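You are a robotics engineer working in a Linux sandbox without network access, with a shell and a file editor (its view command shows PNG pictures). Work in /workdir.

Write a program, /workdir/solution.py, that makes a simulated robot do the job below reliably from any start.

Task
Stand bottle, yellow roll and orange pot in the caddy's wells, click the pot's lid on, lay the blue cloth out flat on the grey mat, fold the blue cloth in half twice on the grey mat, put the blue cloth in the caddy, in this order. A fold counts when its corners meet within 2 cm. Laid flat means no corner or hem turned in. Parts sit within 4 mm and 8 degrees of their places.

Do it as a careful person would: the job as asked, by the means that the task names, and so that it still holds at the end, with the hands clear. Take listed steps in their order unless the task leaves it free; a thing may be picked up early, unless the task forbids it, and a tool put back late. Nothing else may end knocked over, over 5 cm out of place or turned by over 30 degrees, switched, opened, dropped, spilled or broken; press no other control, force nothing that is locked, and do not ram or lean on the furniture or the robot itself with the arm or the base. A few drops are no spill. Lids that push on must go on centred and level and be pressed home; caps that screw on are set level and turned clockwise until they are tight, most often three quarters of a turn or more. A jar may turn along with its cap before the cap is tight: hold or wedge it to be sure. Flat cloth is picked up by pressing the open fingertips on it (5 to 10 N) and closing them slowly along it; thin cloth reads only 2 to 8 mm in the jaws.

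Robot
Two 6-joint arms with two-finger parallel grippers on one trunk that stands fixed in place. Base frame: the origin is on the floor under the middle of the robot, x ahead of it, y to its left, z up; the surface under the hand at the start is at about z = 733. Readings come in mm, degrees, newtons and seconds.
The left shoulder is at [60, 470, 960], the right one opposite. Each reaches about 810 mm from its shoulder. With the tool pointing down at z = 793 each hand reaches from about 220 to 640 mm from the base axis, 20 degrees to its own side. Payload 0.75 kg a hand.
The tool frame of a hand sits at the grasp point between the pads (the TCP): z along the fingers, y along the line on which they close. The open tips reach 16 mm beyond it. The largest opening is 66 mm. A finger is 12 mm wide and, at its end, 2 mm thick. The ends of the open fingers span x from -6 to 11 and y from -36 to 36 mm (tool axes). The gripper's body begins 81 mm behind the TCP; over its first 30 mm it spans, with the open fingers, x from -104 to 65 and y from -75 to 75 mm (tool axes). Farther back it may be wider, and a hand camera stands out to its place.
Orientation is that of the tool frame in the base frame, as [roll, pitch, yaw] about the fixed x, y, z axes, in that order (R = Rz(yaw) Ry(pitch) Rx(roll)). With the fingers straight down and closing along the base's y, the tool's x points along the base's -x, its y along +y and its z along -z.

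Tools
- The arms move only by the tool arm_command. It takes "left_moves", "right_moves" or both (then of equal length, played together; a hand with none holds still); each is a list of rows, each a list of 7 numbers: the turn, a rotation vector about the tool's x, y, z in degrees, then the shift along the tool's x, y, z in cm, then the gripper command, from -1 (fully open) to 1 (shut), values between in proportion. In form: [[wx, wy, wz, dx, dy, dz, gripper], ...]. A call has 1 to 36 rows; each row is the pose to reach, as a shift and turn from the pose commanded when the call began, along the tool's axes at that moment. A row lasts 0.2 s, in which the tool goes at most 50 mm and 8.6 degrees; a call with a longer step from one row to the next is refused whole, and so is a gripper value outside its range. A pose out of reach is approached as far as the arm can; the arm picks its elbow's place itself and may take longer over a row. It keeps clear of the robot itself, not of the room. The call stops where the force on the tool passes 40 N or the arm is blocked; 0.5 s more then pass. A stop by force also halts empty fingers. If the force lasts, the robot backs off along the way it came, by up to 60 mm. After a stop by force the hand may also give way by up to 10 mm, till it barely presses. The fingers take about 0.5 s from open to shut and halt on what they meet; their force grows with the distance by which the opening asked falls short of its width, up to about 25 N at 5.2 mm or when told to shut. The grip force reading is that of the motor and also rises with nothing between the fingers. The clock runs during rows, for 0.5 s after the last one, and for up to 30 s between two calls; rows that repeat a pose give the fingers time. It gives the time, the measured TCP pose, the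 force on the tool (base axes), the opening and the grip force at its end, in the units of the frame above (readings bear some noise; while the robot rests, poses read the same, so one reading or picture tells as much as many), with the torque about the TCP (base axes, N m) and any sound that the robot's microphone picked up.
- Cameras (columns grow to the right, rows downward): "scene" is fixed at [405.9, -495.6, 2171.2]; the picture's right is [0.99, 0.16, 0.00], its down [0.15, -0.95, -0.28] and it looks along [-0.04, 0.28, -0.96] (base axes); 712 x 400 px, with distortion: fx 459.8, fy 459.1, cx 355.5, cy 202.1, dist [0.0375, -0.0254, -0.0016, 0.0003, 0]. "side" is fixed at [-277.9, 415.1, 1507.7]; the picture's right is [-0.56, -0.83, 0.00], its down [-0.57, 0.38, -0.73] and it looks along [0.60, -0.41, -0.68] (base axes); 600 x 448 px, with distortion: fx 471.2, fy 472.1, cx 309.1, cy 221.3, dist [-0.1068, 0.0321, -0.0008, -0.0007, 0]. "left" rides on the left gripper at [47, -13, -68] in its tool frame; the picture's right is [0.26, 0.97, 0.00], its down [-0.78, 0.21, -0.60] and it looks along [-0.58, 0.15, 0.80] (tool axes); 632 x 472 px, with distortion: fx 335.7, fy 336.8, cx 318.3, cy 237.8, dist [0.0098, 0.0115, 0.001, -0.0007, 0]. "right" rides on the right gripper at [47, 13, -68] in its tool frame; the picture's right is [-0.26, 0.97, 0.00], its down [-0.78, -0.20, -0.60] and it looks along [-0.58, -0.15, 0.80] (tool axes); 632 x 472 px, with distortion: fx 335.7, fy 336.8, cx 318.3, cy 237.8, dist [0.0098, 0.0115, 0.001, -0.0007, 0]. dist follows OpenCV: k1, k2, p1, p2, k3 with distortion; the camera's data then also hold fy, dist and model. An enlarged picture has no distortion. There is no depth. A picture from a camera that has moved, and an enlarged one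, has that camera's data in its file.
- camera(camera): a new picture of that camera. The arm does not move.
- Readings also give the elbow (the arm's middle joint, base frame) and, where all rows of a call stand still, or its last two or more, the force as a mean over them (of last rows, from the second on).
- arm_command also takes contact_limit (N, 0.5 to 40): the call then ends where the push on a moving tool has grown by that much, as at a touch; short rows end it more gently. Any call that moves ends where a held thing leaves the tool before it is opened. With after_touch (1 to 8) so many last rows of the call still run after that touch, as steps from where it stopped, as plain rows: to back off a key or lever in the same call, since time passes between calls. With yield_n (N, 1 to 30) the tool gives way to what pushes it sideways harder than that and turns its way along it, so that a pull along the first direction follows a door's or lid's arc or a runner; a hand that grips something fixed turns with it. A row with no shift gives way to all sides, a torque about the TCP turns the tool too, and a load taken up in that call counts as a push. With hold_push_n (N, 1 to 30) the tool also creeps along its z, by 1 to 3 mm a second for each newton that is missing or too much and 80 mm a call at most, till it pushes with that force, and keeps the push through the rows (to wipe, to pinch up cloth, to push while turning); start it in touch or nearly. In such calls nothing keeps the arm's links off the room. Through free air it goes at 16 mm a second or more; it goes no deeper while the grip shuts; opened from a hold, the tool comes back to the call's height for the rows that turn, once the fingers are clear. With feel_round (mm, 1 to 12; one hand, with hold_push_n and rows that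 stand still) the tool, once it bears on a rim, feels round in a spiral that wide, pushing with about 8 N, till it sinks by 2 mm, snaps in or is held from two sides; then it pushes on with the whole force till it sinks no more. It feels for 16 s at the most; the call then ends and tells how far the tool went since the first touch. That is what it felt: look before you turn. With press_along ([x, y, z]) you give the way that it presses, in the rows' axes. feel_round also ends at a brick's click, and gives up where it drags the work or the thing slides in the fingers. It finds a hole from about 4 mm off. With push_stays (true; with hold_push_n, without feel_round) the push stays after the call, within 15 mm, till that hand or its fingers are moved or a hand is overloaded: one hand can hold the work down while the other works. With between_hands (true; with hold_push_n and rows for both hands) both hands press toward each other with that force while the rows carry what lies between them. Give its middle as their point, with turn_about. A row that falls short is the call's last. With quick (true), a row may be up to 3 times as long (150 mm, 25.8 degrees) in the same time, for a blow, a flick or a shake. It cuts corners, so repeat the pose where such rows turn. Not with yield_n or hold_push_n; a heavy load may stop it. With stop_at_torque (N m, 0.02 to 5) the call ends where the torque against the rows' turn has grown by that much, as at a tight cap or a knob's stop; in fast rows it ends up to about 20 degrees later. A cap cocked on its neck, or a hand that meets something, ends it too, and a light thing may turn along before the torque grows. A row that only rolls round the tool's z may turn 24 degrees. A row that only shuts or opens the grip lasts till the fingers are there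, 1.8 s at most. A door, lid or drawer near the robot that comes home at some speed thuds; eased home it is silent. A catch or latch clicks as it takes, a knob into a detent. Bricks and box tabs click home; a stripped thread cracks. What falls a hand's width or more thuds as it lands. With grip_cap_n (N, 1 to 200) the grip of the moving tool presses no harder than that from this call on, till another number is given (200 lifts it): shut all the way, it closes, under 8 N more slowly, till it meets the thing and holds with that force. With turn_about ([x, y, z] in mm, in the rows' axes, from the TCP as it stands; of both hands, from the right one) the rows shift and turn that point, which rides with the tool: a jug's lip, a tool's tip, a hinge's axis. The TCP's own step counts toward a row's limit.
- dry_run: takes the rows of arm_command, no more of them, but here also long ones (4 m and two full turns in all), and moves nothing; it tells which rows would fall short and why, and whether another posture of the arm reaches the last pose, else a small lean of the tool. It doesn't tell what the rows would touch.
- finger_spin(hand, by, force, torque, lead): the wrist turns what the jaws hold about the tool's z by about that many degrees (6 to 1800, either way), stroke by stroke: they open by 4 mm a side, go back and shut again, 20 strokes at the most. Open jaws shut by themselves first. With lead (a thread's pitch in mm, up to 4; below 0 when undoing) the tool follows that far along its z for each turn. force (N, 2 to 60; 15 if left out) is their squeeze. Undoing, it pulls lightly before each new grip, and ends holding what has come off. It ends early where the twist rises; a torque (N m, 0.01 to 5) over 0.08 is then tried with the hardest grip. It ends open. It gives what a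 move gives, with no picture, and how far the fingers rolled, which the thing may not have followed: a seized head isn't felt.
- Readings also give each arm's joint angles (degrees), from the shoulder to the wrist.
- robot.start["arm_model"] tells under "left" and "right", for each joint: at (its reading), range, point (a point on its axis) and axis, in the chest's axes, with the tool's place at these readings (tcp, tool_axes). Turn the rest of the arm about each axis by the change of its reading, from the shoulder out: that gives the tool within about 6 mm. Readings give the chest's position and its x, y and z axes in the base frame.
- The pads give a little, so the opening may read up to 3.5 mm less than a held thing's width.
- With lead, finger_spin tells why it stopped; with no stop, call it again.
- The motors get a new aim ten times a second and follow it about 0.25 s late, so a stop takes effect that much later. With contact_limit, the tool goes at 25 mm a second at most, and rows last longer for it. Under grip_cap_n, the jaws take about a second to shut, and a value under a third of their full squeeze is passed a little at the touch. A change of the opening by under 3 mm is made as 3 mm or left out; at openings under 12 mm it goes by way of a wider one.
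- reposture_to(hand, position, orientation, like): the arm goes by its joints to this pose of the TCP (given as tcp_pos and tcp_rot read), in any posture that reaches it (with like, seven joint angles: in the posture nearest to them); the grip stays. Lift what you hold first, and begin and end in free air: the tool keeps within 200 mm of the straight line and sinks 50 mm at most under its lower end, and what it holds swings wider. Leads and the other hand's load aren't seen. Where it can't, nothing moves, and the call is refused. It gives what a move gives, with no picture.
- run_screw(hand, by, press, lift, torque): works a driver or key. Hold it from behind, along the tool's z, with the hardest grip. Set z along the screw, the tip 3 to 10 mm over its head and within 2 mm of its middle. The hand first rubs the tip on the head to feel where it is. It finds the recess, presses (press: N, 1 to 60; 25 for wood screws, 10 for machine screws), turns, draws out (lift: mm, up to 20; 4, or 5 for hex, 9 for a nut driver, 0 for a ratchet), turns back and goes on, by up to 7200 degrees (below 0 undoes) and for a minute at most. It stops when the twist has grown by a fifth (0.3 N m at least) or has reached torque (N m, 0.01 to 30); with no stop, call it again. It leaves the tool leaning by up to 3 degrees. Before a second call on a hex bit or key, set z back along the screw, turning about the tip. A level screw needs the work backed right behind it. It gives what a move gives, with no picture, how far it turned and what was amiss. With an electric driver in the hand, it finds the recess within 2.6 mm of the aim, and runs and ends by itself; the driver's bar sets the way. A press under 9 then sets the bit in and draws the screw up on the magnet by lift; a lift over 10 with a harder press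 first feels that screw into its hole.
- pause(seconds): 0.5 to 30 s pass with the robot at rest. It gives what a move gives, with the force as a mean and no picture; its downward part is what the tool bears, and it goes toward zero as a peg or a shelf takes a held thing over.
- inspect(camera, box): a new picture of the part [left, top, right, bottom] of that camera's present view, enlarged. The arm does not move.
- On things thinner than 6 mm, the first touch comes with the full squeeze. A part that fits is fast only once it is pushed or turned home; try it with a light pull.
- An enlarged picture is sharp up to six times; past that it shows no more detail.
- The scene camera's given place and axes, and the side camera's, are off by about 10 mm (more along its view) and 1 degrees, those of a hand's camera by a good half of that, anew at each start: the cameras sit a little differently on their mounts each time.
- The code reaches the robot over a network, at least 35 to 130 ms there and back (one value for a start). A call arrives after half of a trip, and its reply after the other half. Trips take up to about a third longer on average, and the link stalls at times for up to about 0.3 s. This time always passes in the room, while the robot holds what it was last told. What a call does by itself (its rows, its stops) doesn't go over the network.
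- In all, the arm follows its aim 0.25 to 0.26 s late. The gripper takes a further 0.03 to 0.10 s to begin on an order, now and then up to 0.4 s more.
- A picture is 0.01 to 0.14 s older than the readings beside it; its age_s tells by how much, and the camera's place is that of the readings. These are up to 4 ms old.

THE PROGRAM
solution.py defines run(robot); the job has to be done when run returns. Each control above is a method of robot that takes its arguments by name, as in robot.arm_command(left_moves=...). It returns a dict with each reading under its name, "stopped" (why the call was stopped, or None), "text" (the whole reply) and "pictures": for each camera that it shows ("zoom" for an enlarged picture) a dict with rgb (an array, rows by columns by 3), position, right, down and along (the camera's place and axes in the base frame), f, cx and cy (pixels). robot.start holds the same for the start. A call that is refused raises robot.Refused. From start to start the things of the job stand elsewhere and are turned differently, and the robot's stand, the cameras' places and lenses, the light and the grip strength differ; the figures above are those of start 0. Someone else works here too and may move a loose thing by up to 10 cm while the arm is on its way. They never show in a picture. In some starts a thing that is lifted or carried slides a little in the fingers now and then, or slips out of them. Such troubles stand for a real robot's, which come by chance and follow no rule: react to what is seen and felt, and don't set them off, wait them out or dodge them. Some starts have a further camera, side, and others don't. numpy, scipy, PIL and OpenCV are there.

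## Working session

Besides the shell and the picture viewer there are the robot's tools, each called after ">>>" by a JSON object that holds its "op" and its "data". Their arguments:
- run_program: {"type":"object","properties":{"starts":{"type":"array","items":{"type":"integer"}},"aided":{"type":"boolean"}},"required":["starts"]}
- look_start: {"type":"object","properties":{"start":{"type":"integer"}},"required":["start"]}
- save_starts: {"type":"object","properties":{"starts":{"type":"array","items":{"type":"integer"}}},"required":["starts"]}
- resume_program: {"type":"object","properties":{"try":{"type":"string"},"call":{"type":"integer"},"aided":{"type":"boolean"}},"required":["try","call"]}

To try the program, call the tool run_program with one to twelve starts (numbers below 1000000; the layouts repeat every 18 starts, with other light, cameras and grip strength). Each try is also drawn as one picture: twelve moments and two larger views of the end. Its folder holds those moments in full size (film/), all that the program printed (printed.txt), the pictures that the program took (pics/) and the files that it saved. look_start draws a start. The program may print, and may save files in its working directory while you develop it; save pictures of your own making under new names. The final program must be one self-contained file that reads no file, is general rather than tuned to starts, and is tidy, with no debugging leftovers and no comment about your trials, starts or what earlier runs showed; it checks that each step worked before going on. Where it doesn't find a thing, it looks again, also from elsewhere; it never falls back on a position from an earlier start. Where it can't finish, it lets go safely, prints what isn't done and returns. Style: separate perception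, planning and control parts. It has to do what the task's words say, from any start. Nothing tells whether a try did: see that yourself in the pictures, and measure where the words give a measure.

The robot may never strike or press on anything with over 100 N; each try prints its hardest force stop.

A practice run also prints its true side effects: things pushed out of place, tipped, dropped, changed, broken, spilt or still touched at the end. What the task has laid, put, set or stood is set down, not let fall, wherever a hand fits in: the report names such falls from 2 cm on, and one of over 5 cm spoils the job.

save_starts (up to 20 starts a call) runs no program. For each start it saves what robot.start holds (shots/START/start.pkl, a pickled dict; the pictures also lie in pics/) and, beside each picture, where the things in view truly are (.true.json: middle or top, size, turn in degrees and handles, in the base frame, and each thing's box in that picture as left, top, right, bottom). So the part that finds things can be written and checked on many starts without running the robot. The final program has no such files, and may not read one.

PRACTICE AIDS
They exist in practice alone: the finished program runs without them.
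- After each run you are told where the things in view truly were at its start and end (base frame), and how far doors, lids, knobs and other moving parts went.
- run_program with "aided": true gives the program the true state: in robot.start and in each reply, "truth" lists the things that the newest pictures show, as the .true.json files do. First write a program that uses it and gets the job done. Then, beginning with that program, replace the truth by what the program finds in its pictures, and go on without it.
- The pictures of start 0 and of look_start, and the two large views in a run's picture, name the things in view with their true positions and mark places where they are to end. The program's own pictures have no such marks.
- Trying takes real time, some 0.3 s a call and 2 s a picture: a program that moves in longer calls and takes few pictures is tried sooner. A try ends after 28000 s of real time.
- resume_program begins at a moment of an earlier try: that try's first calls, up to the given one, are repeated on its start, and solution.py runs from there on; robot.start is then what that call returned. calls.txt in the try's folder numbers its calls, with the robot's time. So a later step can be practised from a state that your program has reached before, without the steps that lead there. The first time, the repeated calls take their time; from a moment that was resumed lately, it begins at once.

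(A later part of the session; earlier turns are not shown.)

```bash
cd /workdir && sed -n 320,368p src/45_cloth_planning.py; cat src/90_job.py; cat dev/cw.py; cat dev/multi.py; cat dev/hooks.py; cat build.py; cat last.sh
```

```text
        """Laid forwards, the cloth is turned over, and a corner that was turned under comes to lie on top."""
        tucked = self.combed and Quad(self.cloth).blunt.max() > 8
        best, backwards = NO_PLAN, self.stalled % 2 == 0 and self.cloth.spread > 0.75 and not tucked
        end = flat_place(self.mat) + (HALF_SIDE - FLAP) * heading(self.mat.yaw + 180 * backwards)
        for doubt, (first, last) in self._sides():
            if doubt < best[0]:
                length, inset = norm(last - first), CORNER_INSET * unit(last - first)
                longest = 0.0 if length > CLOTH_SIDE - 14 else min(CLOTH_SIDE + 8, length + 45) - 2 * CORNER_INSET
                lay = Lay("side", end, self.mat.yaw, CLOTH_SIDE - FLAP, 45, longest, backwards)
                cost, pinches = self._pair(lay, [(point, hem_jaws(self.cloth, point, unit(inset)))
                                                 for point in (first + inset, last - inset)])
                best = cheapest([best, (cost + doubt, lay.by(pinches))])
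        return best[1]

    def _by_slant(self):
        """By a point far along a hem from a true corner, and by the end of the cloth opposite that corner."""
        cloth, best, slants = self.cloth, NO_PLAN, []
        for corner, sense in itertools.product(cloth.corners(125), (1, -1)):
            hem, head = cloth.straight(corner, sense)[:150], cloth.farthest_from(corner.point)
            span = norm(head.point - corner.point)
            trailed = self.kinds[-1] != "tip" or corner.point[1] < head.point[1]
            if trailed and corner.angle > 55 and len(hem) > 55 and span > 275:
                doubt = 0.6 * max(abs(corner.angle - 90) - 8, 0) + 0.4 * (150 - len(hem)) + 0.3 * max(380 - span, 0)
                slants.append((doubt, (hem, head)))
        for doubt, (hem, head) in by_cost(slants):
            if doubt < best[0]:
                lay = Lay("slant", flat_place(self.mat) + (95, 30), 0.0, 265, 60)
                cost, pinches = self._pair(lay, [(hem[-12], hem_jaws(cloth, hem[-12], unit(hem[-1] - hem[8]))),
                                                 (head.point, tip_jaws(cloth, head, self.misses))])
                best = cheapest([best, (cost + doubt, lay.by(pinches))])
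        return best[1]

    def _by_tip(self):
        """By the tip that looks most like a true corner; the right hand only brings the cloth into the left one's reach."""
        cloth = self.cloth
        tips = cloth.corners() + [cloth.corner_at(index) for index in range(0, len(cloth.outline), 60)]
        for arm in self.arms:
            plans = by_cost((cost + 0.6 * abs(tip.angle - 85) + 0.2 * tip.point[1], pinch) for tip in tips for cost, pinch in
                            plan_pinches(arm, tip_jaws(cloth, tip, self.misses), bearing(tip.inward), self.obstacles, 1))
            pinches = [pinch for _, pinch in plans[:1 + self.misses // 2]][-1:]
            if pinches and arm.side > 0:
                return Lay("tip", np.array([390.0, min(self.mat.centre[1] + 430, 400)]), 90.0, 400, 105).by(pinches)
            if pinches:
                return self._fetching(pinches)
        return None

    def _fetching(self, pinches):
        return Lay("fetch", np.array([400.0, self.mat.centre[1] + 60]), 90.0, 260, 0).by(pinches)

# =============================================================================
# The job
# =============================================================================

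def let_go(rig):
    """Set down whatever the hands hold where it is, and take them away."""
    for arm in rig.arms:
        arm.start_afresh(arm.command)
        if ClothHands.holds(arm):
            down = shifted(arm.aim, UP * (CLOTH_Z + 5 - arm.tips[2]))
            rig.go(arm, within_reach(arm, down), speed=60, contact_limit=12)
            rig.set_opening([arm], min(arm.opening + 25, FULL_OPENING), pressing=True)
    park(rig)


def pack_caddy(rig, undone):
    """Do the steps in their order, striking each off the list once it is seen to be done."""
    table = Table(rig, calibrate(rig))
    stower = Stower(rig, table)
    table.survey()
    for part in PARTS:
        stower.stow(part)
        undone.remove(part.name)
    ClothWork(rig, table).pack()
    undone.remove("cloth")
    table.survey()
    for part in PARTS:
        undone.append(part.name)
        stower.stow(part)
        undone.remove(part.name)


def run(robot):
    rig, undone = Rig(robot), [part.name for part in PARTS] + ["cloth"]
    try:
        pack_caddy(rig, undone)
        print("The caddy is packed")
    except Exception as trouble:
        print(f"Stopped: {trouble}. Not in the caddy as asked: {', '.join(undone)}")
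        try:
            let_go(rig)
        except robot.Refused as refusal:
            print(f"The hands could not be taken away: {refusal}")
def true_corners(rig, mat):
    c = rig.robot.thing('blue cloth') if rig.robot.truth else None
    if not c: return None, None
    m = SHOT.setdefault('mat', None) or rig.robot.thing('grey mat') or next((t for t in rig.robot.start['truth'] if t['name'] == 'grey mat'), None)
    SHOT['mat'] = m
    if not m: return np.array(c['own_corners']), c['lies_open']
    return apply(mat.pose @ inverse(plan_pose(m['top'], 0)), c['own_corners']), c['lies_open']
SHOT = {}
def watch_cloth(rig, mat):
    g = globals(); g['print'] = lambda *a: log(rig.robot.n, *a); n = itertools.count(); old = find_cloth
    def fc(view, low, high, *a, **k):
        r = old(view, low, high, *a, **k)
        if high[1] - low[1] > 700 and r: SHOT['wide'] = view; return r
        name = '%03d' % rig.robot.n; save_view(view, 'v_' + name); SHOT['name'] = name
        lo, hi = np.array([215, mat.centre[1]-230]), np.array([mat.centre[0]+225, mat.centre[1]+470]); P = plan_grid(lo, hi, 1.0); im = 0
        for v in (SHOT.get('wide', view), view):
            px = v.project(at_height(P, 735)).astype(np.float32); part = cv2.remap(v.rgb, px[...,0], px[...,1], cv2.INTER_CUBIC)
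            im = np.where(v.inside(px)[..., None], part, im)
        im = np.ascontiguousarray(im[::-1, ::-1, ::-1]).clip(0,255).astype(np.uint8); U = lambda q: (int(hi[1]-q[1]), int(hi[0]-q[0])); SHOT['U'] = U
        C, op = true_corners(rig, mat)
        if C is not None:
            for k_, q in enumerate(C):
                u = U(view.on_plane(view.project(q), 735)); cv2.circle(im, u, 2, (0,0,255), -1); cv2.putText(im, 'ABCD'[k_], (u[0]+4,u[1]-4), 0, .6, (0,0,255), 2)
        if mat.centre[1] > -900 and r is not None and r.outline[:,1].max() < mat.centre[1]+225:
            im = im[:, 245:]; U0 = U; SHOT['U'] = lambda q: (U0(q)[0]-245, U0(q)[1]); im = np.ascontiguousarray(im)
        SHOT['im'] = im; cv2.imwrite('a_' + name + '.png', im)
        t = ''
        if r:
            q = Quad(r); t = 'spread %.2f diam %.0f' % (r.spread, np.linalg.norm(r.outline[::3,None]-r.outline[::3],axis=2).max())
            if r.spread > .75 or SHOT.get('folding'): t += ' len %s skew %.0f blunt %s wav %.1f c %s' % (q.lengths.round(), q.skew, q.blunt, q.waviness, (q.corners.mean(0)-mat.centre).round())
        if C is not None and SHOT.get('folding'): t += ' gaps %s' % np.array([norm(a-b) for a, b in itertools.combinations(C, 2)]).round()
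        log('LOOK', name, op, t, *([C.astype(int).tolist()] if SHOT.get('folding') and C is not None else []))
        return r
    g['find_cloth'] = fc
    def mark(pinches):
        if 'im' not in SHOT: return
        for p in pinches:
            j = p.jaws; a, b = (SHOT['U'](j.middle(j.opening) + s*j.way*j.opening/2) for s in (1, -1)); cv2.line(SHOT['im'], a, b, (0,255,255) if p.arm.side > 0 else (0,255,0), 2)
        cv2.imwrite('a_' + SHOT['name'] + '.png', SHOT['im'])
    def pn(r, h, ps, *a):
        mark(ps); return ['%s y%d l%d -> %.1f' % (p.arm.name[0], wrap(p.yaw), p.lean, p.arm.opening) for p in ps]
    wrap_log(None, 'cloth_share', lambda r, v, *a: (save_view(v, 'p_%03d' % rig.robot.n), '%.2f' % r)[1:])
    wrap_log(ClothHands, 'pinch', pn)
    wrap_log(SpreadPlanner, 'plan_combing', lambda r, *a: (mark([r]), r.arm.name, r.lean)[1:] if r else None)
    wrap_log(SpreadPlanner, 'plan', lambda r, s, *a: (r.kind, len(r.pinches), r.along.round(), 'stalled', s.stalled))
    wrap_log(ClothHands, 'stretch', lambda r, h, bar, *a: ('%.0f' % bar.length,) if a[-1] else None)
    wrap_log(ClothHands, 'carry', lambda r, h, *a: None if r else ('LOST', rig.left.opening, rig.right.opening))
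def resume(robot, path):
    rig, more = load_state(robot, path); mat = Mat(*more['mat']); table = Table(rig, mat); table.caddy = Caddy(more['caddy'], PARTS)
    watch_cloth(rig, mat); return rig, mat, table, ClothWork(rig, table)
def keep_state(rig, table, name): save_state(rig, name, mat=(table.mat.centre, table.mat.yaw), caddy=table.caddy.pose)
def side_shot(rig, name, pts, cam='side'):
    if cam in rig.fixed_views: save_view(rig.close_up(pts, cam), 'a_%03d' % rig.robot.n + name)
def near_shot(rig, p, r=100, name='s', cam='side'):
    side_shot(rig, name, box_points((p[0]-r,p[0]+r),(p[1]-r,p[1]+r),(max(p[2]-r*1.4,733),p[2]+r/4),1000), cam)
def counter(name):
    p = '/workdir/dev/' + name + '.count'; k = int(open(p).read()) if os.path.exists(p) else 0; open(p, 'w').write(str(k+1)); return k

def hshot(rig, arm, tag=''):
    v = rig.hand_view(arm); cv2.imwrite('a_%03d%s.png' % (rig.robot.n, tag), v.rgb[60:330, 110:530, ::-1].astype(np.uint8))
def tc(work, tag):
    work.rig.robot.camera(camera='scene'); C = true_corners(work.rig, work.mat)[0]; log('   ', tag, C.round().astype(int).tolist())
def quiet_look(work):
    f, SHOT['folding'] = SHOT.get('folding'), 0; q = Quad(work.look()); SHOT['folding'] = f; os.remove('a_%s.png' % SHOT['name']); return q
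def watch_folds(work, shots=1):
    rig = work.rig; old = Fold.aim_again
    def aim(s, cloth):
        was = s.target.copy(); old(s, cloth); log('     aim', (s.target - was).round().tolist(), '->', s.target.round().tolist())
        if shots < 2: os.remove('a_%s.png' % SHOT['name'])
        if shots > 1: near_shot(rig, (rig.left.tips + rig.right.tips) / 2, 170, 'm')
    Fold.aim_again = aim
    wrap_log(None, 'find_corner', lambda r, v, *a: save_view(v, 'c_%03d' % rig.robot.n))
    wrap_log(ClothWork, '_follow', lambda r, w, f, bar: (rig.robot.n, r.tolist(), 'lifts', f.lifts, 'tgt', f.target.round().tolist(), 'tips', [a.tips.round().tolist() for a in bar.arms]))
def rebase(rig):
    for a in rig.arms: rig.reposture(a, park_pose(a))
def tray_shot(work,tag='t'):
    rig=work.rig; c=work.table.caddy.point(TRAY_CENTRE); P=box_points((c[0]-130,c[0]+130),(c[1]-130,c[1]+130),(735,770),1000)
    side_shot(rig,tag,P,'scene'); C=true_corners(rig,work.mat)[0]; log('TRAY',np.array([norm(a-b) for a, b in itertools.combinations(C, 2)]).round(),(apply(inverse(work.table.caddy.pose),C)-(0,-35,0)).round().tolist())
def tipshot(rig, arm, tag=''):
    v = rig.fixed_views['scene']; r = rig.robot.inspect(camera=arm.name, box=[218, 95, 418, 245]); im = r['pictures']['zoom']['rgb'][..., ::-1].astype(np.uint8)
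    im = cv2.resize((255*(im/255.)**.7).astype(np.uint8), (400, 300), interpolation=cv2.INTER_AREA); cv2.putText(im, tag, (5, 290), 0, .7, (0, 0, 255), 2); cv2.imwrite('t_%03d.png' % rig.robot.n, im)

def plan_shot(rig,mat,lo,hi,tag,name=None):
    v=rig.close_up(box_points((lo[0],hi[0]),(lo[1],hi[1]),(735,735),1000)); P=plan_grid(lo,hi,.6); px=v.project(at_height(P,738)).astype(np.float32)
    save_view(v,'w_%03d'%rig.robot.n)
    im=np.ascontiguousarray(cv2.remap(v.rgb,px[...,0],px[...,1],cv2.INTER_CUBIC)[::-1,::-1,::-1]).clip(0,255).astype(np.uint8)
    C=true_corners(rig,mat)[0]
    for q in ([] if C is None else C):
        q=v.on_plane(v.project(q),738); cv2.circle(im,(int((hi[1]-q[1])/.6),int((hi[0]-q[0])/.6)),2,(0,0,255),-1)
    cv2.putText(im,tag,(5,im.shape[0]-8),0,.6,(0,0,255),2); cv2.imwrite('t_%03d.png'%rig.robot.n,im); return C
exec(open('/workdir/dev/cw.py').read())
import json
_run=run; _cal=calibrate; TURNS=16; ROUNDS=3; TRIALS=True; PLACES=(0,70,135,200,277,0,102,168,232)
def rec(kind,**k):
    with open('rec.jsonl','a') as f: f.write(json.dumps(dict(kind=kind,n=SHOT['rig'].robot.n,round=SHOT.get('round'),**{a:np.asarray(b).round(1).tolist() if isinstance(b,np.ndarray) else b for a,b in k.items()}))+'\n')
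def run(robot):
    robot=Spy(robot); g=globals(); t0=time.time()
    def cal(rig):
        mat=_cal(rig); watch_cloth(rig,mat); SHOT['rig']=rig; SHOT['M']=mat; return mat
    g['calibrate']=cal
    TC=lambda: true_corners(SHOT['rig'],SHOT['M'])[0]
    def look_rec(w,kind,**k):
        q=Quad(w.look()); rec(kind,C=TC(),quad=q.corners,view=SHOT['name'],blunt=q.blunt,wav=float(q.waviness),**k); return q
    old=Fold.aim_again
    def aim(s,cloth):
        was=s.target.copy(); old(s,cloth); log('     aim',(s.target-was).round().tolist()); os.remove('a_%s.png'%SHOT['name'])
        rec('drawn',C=TC(),target=s.target,tips=np.array([a.tips for a in SHOT['rig'].arms]),open=[a.opening for a in SHOT['rig'].arms])
    Fold.aim_again=aim
    wrap_log(None,'find_corner',lambda r,v,*a:save_view(v,'c_%03d'%robot.n))
    wrap_log(ClothWork,'_follow',lambda r,w,f,bar:(robot.n,r.tolist(),f.lifts))
    rel=ClothHands.release
    def release(h,arms,along,*a):
        f=SHOT.pop('fold',None)
        if f:
            c=f.target.mean(0); hw=norm(f.target[0]-f.target[1])/2+35
            C=plan_shot(h.rig,SHOT['M'],c-(180,hw),c+(40,hw),'held'); rec('held',C=C,target=f.target,tips=np.array([a.tips for a in arms]),lifts=f.lifts,layers=f.layers,view='w_%03d'%robot.n)
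        rel(h,arms,along,*a)
    ClothHands.release=release
    fo=ClothWork._fold
    def _fold(w,f): SHOT['fold']=f; return fo(w,f)
    ClothWork._fold=_fold
    def folded(w,sides):
        kind={(HALF_SIDE,CLOTH_SIDE):'fold1',(CLOTH_SIDE,HALF_SIDE):'turned'}.get(sides,'fold2')
        q=look_rec(w,kind); C=TC(); d=np.sort([norm(a-b) for a,b in itertools.combinations(C,2)]); gap=d[-1] if kind=='fold2' else d[1]
        log('RESULT',kind,'%.0f'%gap,'judged',is_folded(q,sides)); return q if gap<(35 if kind=='fold2' else 26) else None
    ClothWork._folded=folded
    def stow(h,s):
        def T(tag): h.rig.robot.camera(camera='scene'); rec(tag,C=TC(),tips=s.pinch.arm.tips,way=s.way,lean=yaw_and_lean(s.arm.pose)[1],plean=int(s.pinch.lean),pturn=float(wrap(s.yaw-s.way)),sway=Stowing.SWAY,room=float(s._room(s.lean)),open=s.arm.opening)
        stops=s.way_in()
        if h.carry(s.way_over(),speed=120):
            T('hanging'); h.carry(stops[:-2],speed=70); h.carry(stops[-2:],speed=70); h.rig.settle(stops[-1],3.0,tries=2); T('in')
        h.release([s.arm],heading(s.way),-10.0)
    ClothHands.stow=stow
    RNG=np.random.default_rng(int(abs(robot.start['left_tcp_pos'][0]*10+robot.start['right_tcp_pos'][1]*1000)+time.time()))
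    OPTS=[(2.3,18,0,-6),(1.5,18,0,-6),(1.5,18,3,-6),(2.3,18,0,-14),(1.5,21,4,-12),(1.2,24,None,0)]
    def option(j,o):
        h0,d,dl,dip=OPTS[o]; j.__init__(j.edge,j.way,d); j.THICKNESS=h0
        j.roll=j.level if dl is None else lambda w:np.interp(d-w,(2+dl,7+dl,max(d-7,7+dl),d),(j.level(max(w,d-2-dl)),dip,dip,6))
        return j
    cl=ClothHands._close
    def _close(h,ps,height):
        f=SHOT.get('f2')
        if f and f.pinches[f.end] in ps:
            o=SHOT['o']=int(RNG.integers(5)); option(f.pinches[f.end].jaws,o); log('OPTION',o)
        cl(h,ps,height)
    ClothHands._close=_close
    fp=Fold.plan
    def fplan(f,*a):
        r=fp(f,*a); SHOT['f2']=f if r and f.layers==2 else None; return r
    Fold.plan=fplan
    cs=cloth_share
    def share(v,P):
        r=cs(v,P)
        if SHOT.get('f2') and not SHOT.get('trial'): f=SHOT['f2']; p=f.pinches[f.end]; rec('check',o=SHOT['o'],share=r,open=p.arm.opening,lean=int(p.lean),C=TC(),tips=p.arm.tips)
        return r
    g['cloth_share']=share
    def trials(w,q,end):
        SHOT['trial']=1; H=w.hands; rig=w.rig; a=rig.arms[end]; o=int(RNG.integers(6))
        for k,place in enumerate(PLACES):
            q=quiet_look(w); ob=w.table.obstacles(); o=(o+1)%6
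            near=q.corners[3 if end==0 else 0]; far=q.corners[2 if end==0 else 1]; closed=q.corners[0 if end==0 else 3]
            al=unit(closed-near) if place==0 else unit(far-near); pt=near+(place or 16)*al
            j=option(hem_jaws(q.cloth,pt,al)[0][1],o); ps=plan_pinches(a,[(0,j)],bearing(al)+180 if place==0 else 0,ob)
            if not ps: continue
            p=ps[0][1]; C0=TC(); opens=[]
            n0=robot.n; H._close([p],880); opens.append(a.opening); calls=robot.n-n0
            rig.lift_off({a:p.lifted_pose()}); share=cloth_share(rig.hand_view(a),j.swept()); tipshot(rig,a,'o%d p%d %s %.2f'%(o,place,opens,share)); shot='t_%03d'%robot.n
            robot.camera(camera='scene'); C1=TC(); tips=a.tips; H.put_back([p]); robot.camera(camera='scene')
            rec('trial',o=o,place=place,opens=opens,lifted=a.opening,share=share,lean=int(p.lean),C0=C0,C1=C1,C2=TC(),tips=tips,edge=j.edge,way=j.way,shot=shot,calls=calls)
        w.look()
    def pack(w):
        for n in range(ROUNDS):
            SHOT['round']=n; SHOT['folding']=0; keep_state(w.rig,w.table,'heap%d'%n); q=w.spread(TURNS); keep_state(w.rig,w.table,'flat%d'%n); SHOT['folding']=1
            end=uncovered_end(q); rec('flat',C=TC(),quad=q.corners,end=end,view=SHOT['name'])
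            if n==ROUNDS-1 and TRIALS:
                q=w.fold(q,1,end); q=q and w.turn(q,end)
                if q: trials(w,q,end)
                break
            q=w.fold_twice(q,end)
            if q:
                Stowing.SWAY=float(RNG.choice([0,35])); keep_state(w.rig,w.table,'folded%d'%n); r=w.stow(q,end); q=look_rec(w,'stowed',caddy=w.table.caddy.pose.round(3).tolist(),ok=bool(r),end=end)
                log('RESULT stow %.0f'%max(norm(a-b) for a,b in itertools.combinations(TC(),2)),r,'overhang %.0f'%overhang(q.cloth,w.table.caddy))
            if time.time()-t0>2600: break
    ClothWork.pack=pack
    pc=pack_caddy
    def pk(*a):
        try: pc(*a)
        except Exception:
            import traceback; log(traceback.format_exc()); raise
    g['pack_caddy']=pk
    _run(robot); log('END',robot.n,round(time.time()-t0))

import pickle, time, os, builtins
np.set_printoptions(precision=1, suppress=True, linewidth=170)
_log = None
def log(*a):
    global _log
    if _log is None: _log = open('log.txt', 'w')
    builtins.print(*a, file=_log, flush=True)
class Spy:
    def __init__(s, robot, start=None):
        s._r = robot; s.start = start or robot.start; s.Refused = robot.Refused; s.truth = robot.start.get('truth'); s.n = 0; s.t0 = time.time(); s.rec = []
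    def __getattr__(s, name):
        f = getattr(s._r, name)
        def g(**k):
            r = f(**k); s.n += 1; s.last = r; s.rec.append((name, k, {a: b for a, b in r.items() if a not in ('pictures', 'truth')}))
            if r.get('truth'): s.truth = r['truth']
            pass
            extra = [l for l in r['text'].splitlines() if name not in ('camera', 'inspect', 'dry_run') and not l.startswith(('time', 'left_', 'right_', 'chest', 'left joints', 'right joints', 'stops so far'))]
            if extra: log('   [text]', s.n, extra)
            return r
        return g
    def thing(s, name):
        t = [t for t in s.truth if t['name'] == name]
        return t[0] if t else None
def save_state(rig, name='state', **more):
    robot, rig.robot = rig.robot, None
    st = dict(arms=[(a.kinematics.joint_offsets, a.kinematics.base_offset, a.mount, a.command, a.aim_opening, a.aim, a.drive, a.bias) for a in rig.arms],
              fixed={k: v.pose for k, v in rig.fixed_views.items()}, start=robot.start, n=robot.n, more=more)
    rig.robot = robot
    pickle.dump(st, open(name + '.pkl', 'wb')); log('saved', name, 'at call', robot.n, 'real', round(time.time() - robot.t0))
def load_state(robot, path):
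    st = pickle.load(open(path, 'rb')); now = robot.start
    spy = Spy(robot, st['start']); spy.n = st['n']; rig = Rig(spy)
    for a, v in zip(rig.arms, st['arms']):
        a.kinematics.joint_offsets, a.kinematics.base_offset, a.mount, a.command, a.aim_opening, a.aim, a.drive, a.bias = v
    for k in list(rig.fixed_views):
        if k in st['fixed']: rig.fixed_views[k].pose = st['fixed'][k]
        else: del rig.fixed_views[k]
    rig.pause(0.5)
    return rig, st['more']
def save_view(view, name):
    cv2.imwrite(name + '.png', view.rgb[..., ::-1].astype(np.uint8))
    pickle.dump({k: v for k, v in view.__dict__.items() if k in ('focal', 'centre', 'distortion', 'pose', 'size', 'hidden')}, open(name + '.view', 'wb'))
def corners(rig, mat):
    """true cloth corners in the program's frame"""
    rig.close_up(at_height(np.array([[230,-300],[720,-300],[720,480],[230,480.]]),733))
    c = rig.robot.thing('blue cloth'); m = [t for t in rig.robot.start['truth'] if t['name'] == 'grey mat'][0]
    return apply(mat.pose @ inverse(plan_pose(m['top'], 0)), c['own_corners']), c['lies_open']
def reach_pose(arm, p, closing, slack=15, prefer=None):
    best = None
    for yaw in (closing - 90, closing + 90):
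        for lean in range(0, 46, 3):
            for sg in (1,):
                T = hand_pose(p, yaw, sg * lean * heading(yaw))
                if arm.kinematics.reaches(T, slack):
                    cost = lean + 0.1 * abs(wrap(yaw - (arm.kinematics.azimuth(p) if prefer is None else prefer)))
                    if best is None or cost < best[0]: best = (cost, T)
def air_pose(arm, p, yaw=None, least=0, slack=15):
    az = arm.kinematics.azimuth(p)
    for lean in range(least, 100, 2):
        T = hand_pose(p, az if yaw is None else yaw, lean * heading(az))
        if arm.kinematics.reaches(T, slack): return T
    raise Failure('no air pose %s' % p)
def tip_pose(T):
    return shifted(T, -TIP_REACH * T[:3, 2])
def st(arm): return (arm.name, 'tip', apply(arm.pose, [0, 0, 16]), 'F', arm.force, 'open', arm.opening)
def pinch(rig, spots, opening=40, depth=9, rows=6, tag=None):
    Ts = {}
    for a, (p, closing) in spots.items():
        T = reach_pose(a, at_height(p, 749), closing); Ts[a] = tip_pose(frame(at_height(p, 733), T[:3, :3]))
    rig.move({a: [shifted(a.aim, UP * max(0, 830 - a.aim[2, 3])), shifted(T, UP * 90), shifted(T, UP * 22)] for a, T in Ts.items()}, opening=opening)
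    rig.settle({a: shifted(T, UP * 22) for a, T in Ts.items()}, 1.5)
    rig.move({a: shifted(a.aim, -UP * (22 + depth)) for a, T in Ts.items()}, speed=50)
    for a in Ts:
        log('  pressed', st(a), 'want', spots[a][0], 'lean', norm(yaw_and_lean(Ts[a])[1]))
        if tag: save_view(rig.hand_view(a), tag + '0' + a.name)
    rig.set_opening(list(Ts), 0, rows=rows)
    rig.move({a: shifted(T, UP * 40) for a, T in Ts.items()}, speed=80)
    for a in Ts:
        log('  lifted', st(a))
        if tag: save_view(rig.hand_view(a), tag + '1' + a.name)
    return Ts
def down_pose(arm, p, yaw=None, slack=15):
    az = arm.kinematics.azimuth(p)
    for lean in range(0, 100, 2):
        T = tip_pose(hand_pose(p, az if yaw is None else yaw, lean * heading(az)))
        if arm.kinematics.reaches(T, slack): return T
    raise Failure('no pose %s' % p)
def shot(rig, mat, name, pad=30):
    save_view(rig.close_up(np.concatenate([mat.corners + d for d in at_height(rectangle(pad, pad), 0)])), name)
def trace(rig, save=True):
    """log prints and fits, and save every hand view"""
    g = globals(); g['print'] = lambda *a: log(rig.robot.n, *a)
    old = rig.hand_view
    def hv(arm):
        v = old(arm)
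        if save: save_view(v, 'h%03d' % rig.robot.n)
        return v
    rig.hand_view = hv
def wrap_log(owner, name, fmt):
    g = globals(); old = g[name] if owner is None else getattr(owner, name)
    def f(*a, **k):
        r = old(*a, **k); t = fmt(r, *a)
        if t is not None: log('     .' + name, *t)
        return r
    if owner is None: g[name] = f
    else: setattr(owner, name, f)
import glob,sys
src=''.join(open(f).read() for f in sorted(glob.glob('/workdir/src/*.py')))
open('/workdir/dev/sol.py','w').write(src)
if len(sys.argv)>1:
    src+=open('/workdir/dev/hooks.py').read()+open(sys.argv[1]).read()
open('/workdir/solution.py','w').write(src.rstrip()+'\n')
d=$(ls -d /workdir/runs/* | tail -1); echo $d; cut -c1-${W:-220} $d/log.txt | tail -${N:-70}; tail -5 $d/printed.txt | cut -c1-300
f=$(ls $d/${1:-a}*.png 2>/dev/null); [ -n "$f" ] && python3 /workdir/montage.py /workdir/pics/m.png ${2:-3} ${3:-500} $f
```

```bash
cd /workdir && cat src/50_control.py src/60_setup.py src/30_cloth_sight.py
```

```text
# =============================================================================
# Control: arms and cameras
# =============================================================================

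class Arm:
    """What is known of one arm: its model, its last readings and what it was last told."""

    def __init__(self, name, start):
        self.name, self.side = name, 1 if name == "left" else -1
        chest = frame(start["chest position"], np.array(start["chest axes"], float).T)
        self.kinematics = Kinematics(start["arm_model"][name], chest)
        self.read(start)
        self.start_afresh(self.read_pose)
        self.aim_opening = min(self.opening, FULL_OPENING)
        self.mount = inverse(self.read_pose) @ given_pose(start["pictures"][name])

    def read(self, reply):
        axes = Rotation.from_euler("xyz", reply[self.name + "_tcp_rot"], degrees=True).as_matrix()
        self.read_pose = frame(reply[self.name + "_tcp_pos"], axes)
        self.joints = np.array(reply[self.name + "_joint angles"], float)[Kinematics.JOINTS]
        self.opening = float(reply[self.name + "_gripper_width"])
        self.force = np.array(reply.get(self.name + "_mean force", reply[self.name + "_wrist_force"]), float)

    @property
    def pose(self):
        return self.kinematics.true_pose(self.read_pose, self.joints)

    @property
    def position(self):
        return self.pose[:3, 3]

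    @property
    def tips(self):
        return apply(self.pose, TIPS)

    def start_afresh(self, command):
        """The motors have been given a new aim by something else than rows."""
        self.command, self.aim = command, self.pose
        self.drive, self.bias = np.zeros(6), np.zeros(6)

    def next_command(self, pose):
        """The command that takes the tool on to the pose, each joint led by what friction holds it back."""
        solve = self.kinematics.solve
        self.drive = np.clip(self.drive + wrap(solve(pose) - solve(self.aim)) / 0.12, -1, 1)
        self.aim = pose
        lever = norm(self.kinematics.shoulder_to_wrist(pose)[:2])
        friction = np.array([0.24, 0.08 + 0.001 * lever, 0.3, 0.12, 0.04, 0.26])
        return self.kinematics.motor_pose(pose, self.drive * friction + self.bias)

    def learn_sag(self):
        """In free air, what the tool lacks of its aim is added to the commands to come."""
        error = wrap(self.kinematics.solve(self.aim) - self.kinematics.solve(self.pose))
        self.bias, self.aim = np.clip(self.bias + error, -2.5, 2.5), self.pose

    def forget_creep(self):
        """In free air again, after the tool has crept on by itself to keep up a push."""
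        self.aim, self.bias = self.pose, np.zeros(6)
        self.command = self.next_command(self.aim)

    def between(self, start, end, share):
        """A pose on the straight way, turning the way that keeps the wrist within its range."""
        (yaw0, lean0), (yaw1, lean1) = yaw_and_lean(start), yaw_and_lean(end)
        yaw0, yaw1 = (self.unwound(yaw, pose) for yaw, pose in ((yaw0, start), (yaw1, end)))
        return hand_pose(start[:3, 3] + share * (end[:3, 3] - start[:3, 3]),
                         yaw0 + share * (yaw1 - yaw0), lean0 + share * (lean1 - lean0))

    def unwound(self, yaw, pose):
        azimuth = self.kinematics.azimuth(pose[:3, 3] - self.kinematics.hand * pose[:3, 2])
        return azimuth + wrap(yaw - azimuth)


class Rig:
    """The robot's controls, in true poses of the base frame."""

    ROWS = 36

    def __init__(self, robot):
        self.robot = robot
        self.left, self.right = Arm("left", robot.start), Arm("right", robot.start)
        self.arms = (self.left, self.right)
        self.fixed_views = {name: View(picture) for name, picture in robot.start["pictures"].items()
                            if name in ("scene", "side")}
        self.heard = ""

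    def other(self, arm):
        return self.right if arm is self.left else self.left

    def _take(self, reply):
        self.reply = reply
        self.heard += " ".join(line for line in reply["text"].lower().splitlines() if line.startswith("heard"))
        for arm in self.arms:
            arm.read(reply)
        return reply

    def play(self, tracks, pressing=False, **options):
        """Play rows of (pose, opening) for each arm; False if the robot cut them short."""
        rows = self._within_row_limits({arm: [(arm.next_command(pose), opening) for pose, opening in track]
                                        for arm, track in tracks.items()})
        for first in range(0, len(next(iter(rows.values()))), self.ROWS):
            parts = {arm: commands[first:first + self.ROWS] for arm, commands in rows.items()}
            moves = {arm.name + "_moves": [self._row(arm.command, *row) for row in part] for arm, part in parts.items()}
            reply = self._take(self.robot.arm_command(**moves, **options))
            for arm, part in parts.items():
                arm.command, arm.aim_opening = part[-1]
            if reply["stopped"] or "out of reach" in reply["text"]:
                for arm in tracks:
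                    arm.start_afresh(arm.read_pose)
                return False
        if not pressing and "hold_push_n" not in options:
            for arm in tracks:
                arm.learn_sag()
        return True

    @staticmethod
    def _within_row_limits(rows):
        short = {arm: [] for arm in rows}
        for k in range(len(next(iter(rows.values())))):
            steps = {arm: (rows[arm][k - 1][0] if k else arm.command, *rows[arm][k]) for arm in rows}
            count = max(1, math.ceil(max(max(np.divide(pose_gap(a, b), (48.0, 8.3))) for a, b, _ in steps.values())))
            for arm, (a, b, opening) in steps.items():
                short[arm] += [(blend(a, b, (n + 1) / count), opening) for n in range(count)]
        return short

    def reposture(self, arm, pose):
        """Go to the pose by the joints, ending elbow up with the wrist unflipped."""
        command = arm.kinematics.motor_pose(pose)
        like = np.insert(arm.kinematics.solve(pose), 2, 0.0)
        angles = Rotation.from_matrix(command[:3, :3]).as_euler("xyz", degrees=True)
        self._take(self.robot.reposture_to(hand=arm.name, position=command[:3, 3].tolist(),
                                           orientation=angles.tolist(), like=like.tolist()))
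        arm.start_afresh(command)

    @staticmethod
    def _row(origin, command, opening):
        step = inverse(origin) @ command
        grip = float(np.clip(1 - 2 * opening / FULL_OPENING, -1, 1))
        return [*map(float, rotation_vector(step[:3, :3])), *map(float, step[:3, 3] / 10), grip]

    def move(self, ways, speed=200.0, opening=None, rest=0, **options):
        """Move arms together along straight lines through equally many poses each."""
        ways = {arm: [arm.aim] + (way if isinstance(way, list) else [way]) for arm, way in ways.items()}
        tracks = {arm: [] for arm in ways}
        for leg in range(len(next(iter(ways.values()))) - 1):
            rows = 0
            for arm, way in ways.items():
                start, end = way[leg], way[leg + 1]
                quarters = [arm.between(start, end, share) for share in np.linspace(0, 1, 5)]
                distance, angle = 4 * np.max([pose_gap(a, b) for a, b in zip(quarters, quarters[1:])], 0)
                rows = max(rows, math.ceil(distance / (0.2 * speed) - 1e-6), math.ceil(angle / 7.0 - 1e-3))
            for arm, way in ways.items():
                width = arm.aim_opening if opening is None else opening
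                tracks[arm] += [(arm.between(way[leg], way[leg + 1], (k + 1) / rows), width) for k in range(rows)]
        for arm, way in ways.items():
            tracks[arm] += [(way[-1], arm.aim_opening if opening is None else opening)] * (rest + (not tracks[arm]))
        return self.play(tracks, **options)

    def settle(self, goals, tolerance=1.0, tries=4):
        """Work off what friction and sag leave between the tools and their goals."""
        for _ in range(tries):
            ways = {arm: goal for arm, goal in goals.items()
                    if max(np.divide(pose_gap(arm.pose, goal), (1.0, 0.6))) > tolerance}
            if not ways or not self.move(ways, speed=60, rest=2):
                break

    def go(self, arm, way, tolerance=None, **options):
        done = self.move({arm: way}, **options)
        if done and tolerance:
            self.settle({arm: way[-1] if isinstance(way, list) else way}, tolerance)
        return done

    def travel(self, goals, height=905.0, **options):
        """Take the tools to their goals over the top of all that stands on the table."""
        ways = {}
        for arm, goal in goals.items():
            ends = [within_reach(arm, shifted(pose, UP * max(0.0, height - pose[2, 3]))) for pose in (arm.aim, goal)]
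            ways[arm] = ends + [goal]
        return self.move(ways, **options)

    def touch_down(self, poses, push):
        """Set the fingertips on the work where the poses have them, and press."""
        hover = {arm: shifted(pose, 16 * UP) for arm, pose in poses.items()}
        self.move(hover, rest=1)
        self.settle(hover, 1.5)
        self.move({arm: shifted(pose, 5 * UP) for arm, pose in poses.items()}, speed=40, pressing=True)
        self.play({arm: [(arm.aim, arm.aim_opening)] * 8 for arm in poses}, hold_push_n=push)

    def lift_off(self, poses):
        """End a push by going to the poses."""
        self.move(poses, speed=60, rest=1, pressing=True)
        for arm in poses:
            arm.forget_creep()

    def set_opening(self, arms, opening, rows=1, **options):
        """Bring the jaws to the opening, over so many rows."""
        return self.play({arm: [(arm.aim, width) for width in np.linspace(arm.aim_opening, opening, rows + 1)[1:]]
                          for arm in arms}, **options)

    def pause(self, seconds):
        self._take(self.robot.pause(seconds=seconds))

    def hand_view(self, arm):
        view = View(self.robot.camera(camera=arm.name)["pictures"][arm.name], arm.pose @ arm.mount)
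        hide_fingers(view, arm.pose, arm.opening)
        return view

    def glimpse(self, arm):
        picture = self.robot.camera(camera=arm.name)["pictures"][arm.name]
        return Glimpse(View(picture), arm.read_pose, arm.joints, arm.opening)

    def overview(self, camera="scene"):
        return View(self.robot.camera(camera=camera)["pictures"][camera], self.fixed_views[camera].pose)

    def close_up(self, points, camera="scene"):
        """An enlarged picture from a fixed camera of the part that holds the points."""
        whole = self.fixed_views[camera]
        pixels = whole.project(points)
        low = np.clip(pixels.min(0) - 3, 0, whole.size - 20)
        high = np.clip(pixels.max(0) + 3, low + 20, whole.size)
        reply = self.robot.inspect(camera=camera, box=[int(v) for v in (*low, *high)])
        return View(reply["pictures"]["zoom"], whole.pose)


# =============================================================================
# Control: getting ready
# =============================================================================

def park_pose(arm):
    """Folded back over the robot's own stand, out of the fixed cameras' way."""
    return hand_pose([150.0, arm.side * 215.0, 1010.0], -arm.side * 75.0)


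def park(rig, arms=None):
    goals = {arm: park_pose(arm) for arm in arms or rig.arms if pose_gap(arm.aim, park_pose(arm))[0] > 30}
    if goals:
        rig.travel(goals)


def gauge_poses(arm, mat):
    """Poses, as varied as the work's, from which the hand's camera sees the mat's edges."""
    poses = []
    for x, y, z, yaw, lean, towards in ((-150, 150, 985, 0, 0, 0), (-70, 200, 930, -75, 5, 0),
                                        (-30, 120, 880, -115, 25, -20), (-10, 40, 950, 0, 30, 10),
                                        (-90, 10, 900, 75, 15, -20), (-140, 60, 850, 35, 0, 0)):
        position = at_height(mat.point(x, arm.side * y), z)
        azimuth = arm.kinematics.azimuth(position)
        pose = hand_pose(position, azimuth + arm.side * yaw, lean * heading(azimuth + arm.side * towards))
        while arm.kinematics.slack(pose) < 25:
            pose = shifted(pose, at_height(-10 * heading(azimuth), 0))
        poses.append(pose)
    return poses


def calibrate(rig):
    """Find the mat, and gauge both arms and the fixed cameras on it."""
    park(rig)
    mat = find_mat(rig.overview())
    if mat is None:
        raise Failure("the grey mat was not found")
    gauges = []
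    for arm in rig.arms:
        glimpses = []
        for pose in gauge_poses(arm, mat):
            rig.go(arm, pose, speed=200, opening=FULL_OPENING, rest=2)
            glimpses.append(rig.glimpse(arm))
        park(rig, [arm])
        gauges.append(ArmGauge(arm.kinematics, arm.mount, glimpses))
    mounts, mat, shares = fit_arms(gauges, mat)
    if min(shares) < 0.5:
        raise Failure("the arms could not be gauged on the mat")
    for arm, mount in zip(rig.arms, mounts):
        arm.mount, arm.aim = mount, arm.pose
    for camera, whole in list(rig.fixed_views.items()):
        view = rig.close_up(np.concatenate([mat.corners + d for d in at_height(rectangle(35, 35), 0)]), camera)
        rough = find_mat(view)
        fit = rough and fit_fixed_camera(view, rough, 40.0)
        if fit:
            whole.pose = mat.pose @ inverse(fit[1].pose) @ fit[0]
        elif camera == "scene":
            raise Failure("the scene camera could not be gauged on the mat")
        else:
            del rig.fixed_views[camera]
    return mat


# =============================================================================
# Perception: the cloth's outline
# =============================================================================

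CLOTH_SIDE = 293.0
CLOTH_Z = 735.0


class Corner:
    """A point of an outline, with the ways that the outline goes on from it."""

    def __init__(self, index, point, ahead, behind):
        self.index, self.point = index, point
        self.angle = (bearing(behind) - bearing(ahead)) % 360
        self.inward = heading(bearing(ahead) + self.angle / 2)


class Cloth:
    """The cloth as it shows from above: its outline runs anticlockwise, a point every mm."""

    def __init__(self, outline):
        closed = np.concatenate([outline, outline[:1]])
        gone = np.concatenate([[0], np.cumsum(np.linalg.norm(np.diff(closed, axis=0), axis=1))])
        self.outline = np.stack([np.interp(np.arange(0, gone[-1]), gone, closed[:, k]) for k in (0, 1)], 1)
        moments = cv2.moments(self.outline.astype(np.float32))
        self.centre = np.array([moments["m10"], moments["m01"]]) / moments["m00"]
        self.spread = moments["m00"] / CLOTH_SIDE ** 2

    def depth(self, xy):
        """How far the point lies inside the outline."""
        return cv2.pointPolygonTest(self.outline.astype(np.float32), (float(xy[0]), float(xy[1])), True)

    def entry(self, xy, way):
        """Where the line through xy enters the cloth."""
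        steps = np.arange(-25.0, 40.0)
        inside = [self.depth(xy + step * way) > 0 for step in steps]
        return xy + steps[np.argmax(inside)] * way if any(inside) else xy

    def corner_at(self, index, span=30):
        near = self.outline[(index + np.arange(-span, span + 1)) % len(self.outline)]
        ahead, behind = (unit(part.mean(0) - near[span]) for part in (near[-span // 2:], near[:span // 2]))
        return Corner(index, near[span], ahead, behind)

    def corners(self, widest=135.0, span=22):
        """The outline's points, sharpest first."""
        ahead, behind = (np.roll(self.outline, shift, 0) - self.outline for shift in (-span, span))
        angles = np.degrees(np.arctan2(*behind.T[::-1]) - np.arctan2(*ahead.T[::-1])) % 360
        angles = ndimage.gaussian_filter1d(angles, 1.5, mode="wrap")
        sharpest = (angles == ndimage.minimum_filter1d(angles, span + 1, mode="wrap")) & (angles < widest)
        return sorted((self.corner_at(index) for index in np.flatnonzero(sharpest)), key=lambda corner: corner.angle)

    def between(self, first, last):
        """The outline from one corner on to another."""
        return np.roll(self.outline, -first.index, 0)[:(last.index - first.index) % len(self.outline) + 1]

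    def straight(self, corner, sense):
        """The outline from a corner on, anticlockwise for a sense of 1, as far as it runs straight."""
        points = self.outline[(corner.index + sense * np.arange(int(CLOTH_SIDE))) % len(self.outline)]
        for count in range(30, len(points), 3):
            if np.abs((points[8:count] - points[8]) @ left_of(unit(points[count] - points[8]))).max() > 4.5:
                break
        return points[:count - 6]

    def farthest_from(self, point):
        return self.corner_at(np.linalg.norm(self.outline - point, axis=1).argmax())

    def line_near(self, start, end, within):
        """A point and the direction of the straight line that best fits the outline beside a stretch."""
        along, offsets = unit(end - start), self.outline - start
        beside = (np.abs(offsets @ along - norm(end - start) / 2) < norm(end - start) / 2)
        beside &= np.abs(offsets @ left_of(along)) < within
        if beside.sum() < 10:
            return start, along
        line = cv2.fitLine(self.outline[beside].astype(np.float32), cv2.DIST_HUBER, 1.5, 0.01, 0.01).ravel()
        return line[2:].astype(float), line[:2] * np.sign(line[:2] @ along)


def crossing(first, second):
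    (a, along_a), (b, along_b) = first, second
    slant = along_a @ left_of(along_b)
    return a + along_a * ((b - a) @ left_of(along_b)) / slant if abs(slant) > 0.1 else (a + b) / 2


class Quad:
    """Four straight sides fitted to an outline; the corners run anticlockwise from the near right one."""

    def __init__(self, cloth):
        self.cloth = cloth
        box = cv2.boxPoints(cv2.minAreaRect(cloth.outline.astype(np.float32))).astype(float)
        corners = np.array(sorted(box, key=lambda corner: (bearing(corner - box.mean(0)) + 180) % 360))
        self.corners = np.roll(corners, -corners.sum(1).argmin(), 0)
        for within in (45, 25, 15):
            lines = [cloth.line_near(a + 0.12 * (b - a), b + 0.12 * (a - b), within)
                     for a, b in map(self.side, range(4))]
            self.corners = np.array([crossing(lines[k - 1], lines[k]) for k in range(4)])
        self.corners = np.array([self._sharpened(k) for k in range(4)])
        self.lengths = np.array([norm(b - a) for a, b in map(self.side, range(4))])
        ways = [bearing(b - a) for a, b in map(self.side, range(4))]
        self.skew = max(abs(wrap(ways[k] - ways[k - 1] - 90)) for k in range(4))
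        self.blunt = np.array([-cloth.depth(corner) for corner in self.corners])
        self.waviness = max(abs(cloth.depth(point)) for k in range(4) for point in np.linspace(*self.side(k), 21)[2:-2])

    def side(self, k):
        """Side 0 is the right one, 1 the far one, 2 the left one and 3 the near one."""
        return self.corners[k % 4], self.corners[(k + 1) % 4]

    def dents(self):
        """Where the outline falls short of each corner and each side: by how much, the point and the way in."""
        dents = [(blunt, corner, unit(self.corners.mean(0) - corner)) for blunt, corner in zip(self.blunt, self.corners)]
        for a, b in map(self.side, range(4)):
            point = min(np.linspace(a, b, 21)[2:-2], key=self.cloth.depth)
            dents.append((-self.cloth.depth(point), point, left_of(unit(b - a))))
        return dents

    def _sharpened(self, k):
        """The corner where the ends of its two sides would meet, unless a part of it is missing."""
        corner = self.corners[k]
        ways = [unit(self.corners[(k + step) % 4] - corner) for step in (1, -1)]
        nearer = crossing(*[self.cloth.line_near(corner + 22 * way, corner + 75 * way, 15) for way in ways])
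        return nearer if norm(nearer - corner) < 9 else corner


def cloth_field(view):
    """An image that is over 1 on the blue cloth, in light and shade alike."""
    image = balanced(view)
    return (image[..., 2] - image[..., 0]) / (image[..., 2] + 0.04) * (colour_field(view, "blue") > 0.3) / 0.36


def find_corner(view, near, ahead, outward, z=CLOTH_Z):
    """How far a corner's hem lies ahead of the point and its side outward of it; nan for what doesn't show."""
    steps = np.arange(-45.0, 45.0, 0.5)
    pixels = view.project(at_height(near + steps[:, None, None] * ahead + steps[:, None] * outward, z))
    shown = view.shows(pixels)
    blue = ndimage.binary_opening(shown & (sample(cloth_field(view), pixels) > 1), iterations=2)

    def border(blue, shown, start, end):
        last = len(steps) - 1 - blue[::-1].argmax(0)
        bare = shown[np.minimum(last + 4, len(steps) - 1), np.arange(len(steps))] & (last < len(steps) - 4)
        good = blue.any(0) & bare & (steps > start) & (steps < end)
        return float(np.median(steps[last[good]])) if good.sum() > 6 else np.nan

    side = border(blue.T, shown.T, -12, 12)
    hem = border(blue, shown, np.nan_to_num(side) - 40, np.nan_to_num(side) - 6)
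    return np.array([hem, border(blue.T, shown.T, hem - 13, hem - 3)])


def cloth_share(view, points):
    """The share of the points that the picture shows on blue cloth."""
    pixels = view.project(points)
    shown = view.shows(pixels)
    return float((sample(cloth_field(view), pixels)[shown] > 1).mean()) if shown.any() else 0.0


def find_cloth(view, low, high, z=CLOTH_Z):
    """The largest blue patch of the part of the plan, or None."""
    plan, grid = plan_image(view, cloth_field(view), low, high, 1.0, z)
    patches, count = ndimage.label(ndimage.binary_opening(plan > 1, iterations=2))
    sizes = np.bincount(patches.ravel(), minlength=2)[1:]
    if sizes.max() < 0.08 * CLOTH_SIDE ** 2:
        return None
    patch = ndimage.binary_dilation(patches == sizes.argmax() + 1, iterations=3, mask=plan > 1)
    fine = cv2.resize(cv2.GaussianBlur(patch.astype(np.float32), (0, 0), 1.0), None, fx=3, fy=3)
    contours = cv2.findContours((fine > 0.45).astype(np.uint8), cv2.RETR_EXTERNAL, cv2.CHAIN_APPROX_NONE)[0]
    outline = grid[0, 0] + (max(contours, key=len)[:, 0, ::-1] - 1) / 3
    outline = ndimage.gaussian_filter1d(outline, 2.0, axis=0, mode="wrap")
    return Cloth(outline if cv2.contourArea(outline.astype(np.float32), True) > 0 else outline[::-1])
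```

```bash
cd /workdir && cat dev/e87.py; cat dev/oh.py; ls runs/107_start40 | head -50; cat dev/rec.py; cat dev/ms.py
```

```text
exec(open('/workdir/dev/oh.py').read())
def run(robot):
    rig,mat,table,work=resume(robot,'/workdir/runs/114_start40/in.pkl'); rebase(rig); H=work.hands; a=rig.right; ob=table.obstacles()
    def TC(): rig.robot.camera(camera='scene'); return true_corners(rig,mat)[0]
    cad=table.caddy; c=cad.point(TRAY_CENTRE); wells=bearing(cad.point((0,0))-c); way=wells+45; u=heading(way)
    F=inverse(plan_pose(c[:2],way,734)); I=lambda C:apply(F,C).round().astype(int).tolist()
    for d in (80,):
        j=MidJaws(c[:2]+d*u,left_of(u),50); p=Pinch(a,j,way,20)
        rig.travel({a:p.pose(CLOTH_Z+50,0)},height=880,opening=0); near_shot(rig,p.pose()[:3,3],60,'a'); rig.touch_down({a:p.pose(CLOTH_Z+4,0)},4.); C=TC(); log('down',I(a.tips),I(C),G(C)); tipshot(rig,a,'down')
        rig.play({a:[(p.pose(CLOTH_Z+9,w),w) for w in np.linspace(0,50,13)[1:]]},hold_push_n=4.); C=TC(); log('open',I(a.tips),I(C),G(C)); tipshot(rig,a,'open')
        rig.lift_off({a:p.pose(CLOTH_Z+60)}); near_shot(rig,p.pose()[:3,3],60,'b'); C=TC(); log('up',I(a.tips),I(C),G(C))
    park(rig); plan_shot(rig,mat,c[:2]-140,c[:2]+140,'end')
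exec(open('/workdir/dev/cw.py').read())
class MidJaws(Jaws):
    def __init__(s,c,way,op): s.edge=s.anchor=c; s.way=way; s.opening=op; s.depth=op
    held=property(lambda s:s.anchor)
    def middle(s,w): return s.anchor
    def roll(s,w): return 0.
def shove(rig,a,c0,y0,c1,y1,op=60,push=4.):
    P=lambda s,z:tips_pose(at_height(c0+s*(c1-c0),z),y0+s*(y1-y0),np.zeros(2))
    rig.travel({a:P(0,CLOTH_Z+40)},height=880,opening=op); rig.touch_down({a:P(0,CLOTH_Z+4)},push)
    n=int(max(norm(c1-c0)/9,abs(y1-y0)/4,4)); rig.play({a:[(P(s,CLOTH_Z+9),op) for s in list(np.linspace(0,1,n+1)[1:])+[1,1]]},hold_push_n=push)
    rig.lift_off({a:P(1,CLOTH_Z+55)})
G=lambda C:'%.0f'%max(norm(x-y) for x,y in itertools.combinations(C,2))
def cross(rig,a,p,press,rows=18):
    op=p.jaws.opening
    rig.travel({a:p.pose(CLOTH_Z+40)},height=880,opening=op); rig.touch_down({a:p.pose(CLOTH_Z-3)},press); t=a.tips
    for _ in range(4):
        n=max(int(a.opening/op*rows),2)
        if rig.play({a:[(p.pose(CLOTH_Z+2,w),w) for w in np.linspace(a.opening,0,n+1)[1:]]},hold_push_n=press): break
    return t
a_493.png
a_503.png
a_539.png
a_553.png
a_568.png
a_605.png
calls.txt
film
film.png
folded0.pkl
log.txt
p_565.png
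p_565.view
pics
printed.txt
solution.py
t_513.png
t_524.png
t_526.png
t_536.png
t_592.png
t_602.png
v_493.png
v_493.view
v_503.png
v_503.view
v_539.png
v_539.view
v_553.png
v_553.view
v_568.png
v_568.view
v_605.png
v_605.view
w_513.png
w_513.view
w_524.png
w_524.view
w_526.png
w_526.view
w_536.png
w_536.view
w_592.png
w_592.view
w_602.png
w_602.view
import json,glob,sys,numpy as np,itertools
sys.path.insert(0,'/workdir/dev')
from sol import *
np.set_printoptions(precision=0,suppress=True,linewidth=220)
def rounds(run):
    for d in sorted(glob.glob('/workdir/runs/%s_start*'%run),key=lambda d:int(d.split('start')[1])):
        R={}
        for l in open(d+'/rec.jsonl'):
            r=json.loads(l); r={k:np.array(v) if isinstance(v,list) else v for k,v in r.items()}; R.setdefault(r['round'],{}).setdefault(r['kind'],[]).append(r)
        for k,v in R.items(): yield d,d.split('start')[1]+'.%s'%k,v
gap=lambda C:max(norm(a-b) for a,b in itertools.combinations(C,2))
I=lambda x:str(np.round(x).astype(int).tolist()).replace(' ','')
# ms.py RUN : one line per round of a multi batch
import sys,re,glob
for d in sorted(glob.glob('/workdir/runs/%s_start*'%sys.argv[1]),key=lambda d:int(d.split('start')[1])):
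    o=[d.split('start')[1]]; last=''
    for l in open(d+'/log.txt'):
        l=l.strip()
        if l.startswith('saved heap'): o.append('\n   '+l.split()[4]+':')
        elif l.startswith('LOOK'): m=re.search(r'spread (\S+)',l); last=m.group(1)[1:] if m else '??'
        elif l.startswith('.plan_comb'): o.append(last+'C')
        elif l.startswith('.plan '): k=l.split()[1]; o.append(last+{'side':'S+' if '[1' in l or '[ 1' in l else 'S-','slant':'sl','tip':'t','fetch':'f'}[k])
        elif l.startswith('.pinch') and re.search(r'-> (3\d|4\d|9)\.',l): o[-1]+='x'
        elif l.startswith('saved flat'): o.append('|%s|'%l.split()[4])
        elif l.startswith('RESULT'): w=l.split(); o.append('%s=%s%s'%(w[1][-1] if w[1][0]=='f' else w[1][0],w[2],'' if 'True' in l else '?'))
        elif l.startswith('OPTION'): o.append('o'+l.split()[1])
        elif l.startswith('.cloth_share') and o[-1][0]=='o': o[-1]+='-' if float(l.split()[1])>.3 else '+'
        elif 'LOST' in l: o[-1]+='!'
        elif '[text]' in l: o[-1]+='R' if 'out of reach' in l else '' if 'left the tool' in l else 'F' if 'force' in l else ''
        elif 'Stopped' in l: o.append(l[:60])
    print(' '.join(o))
```

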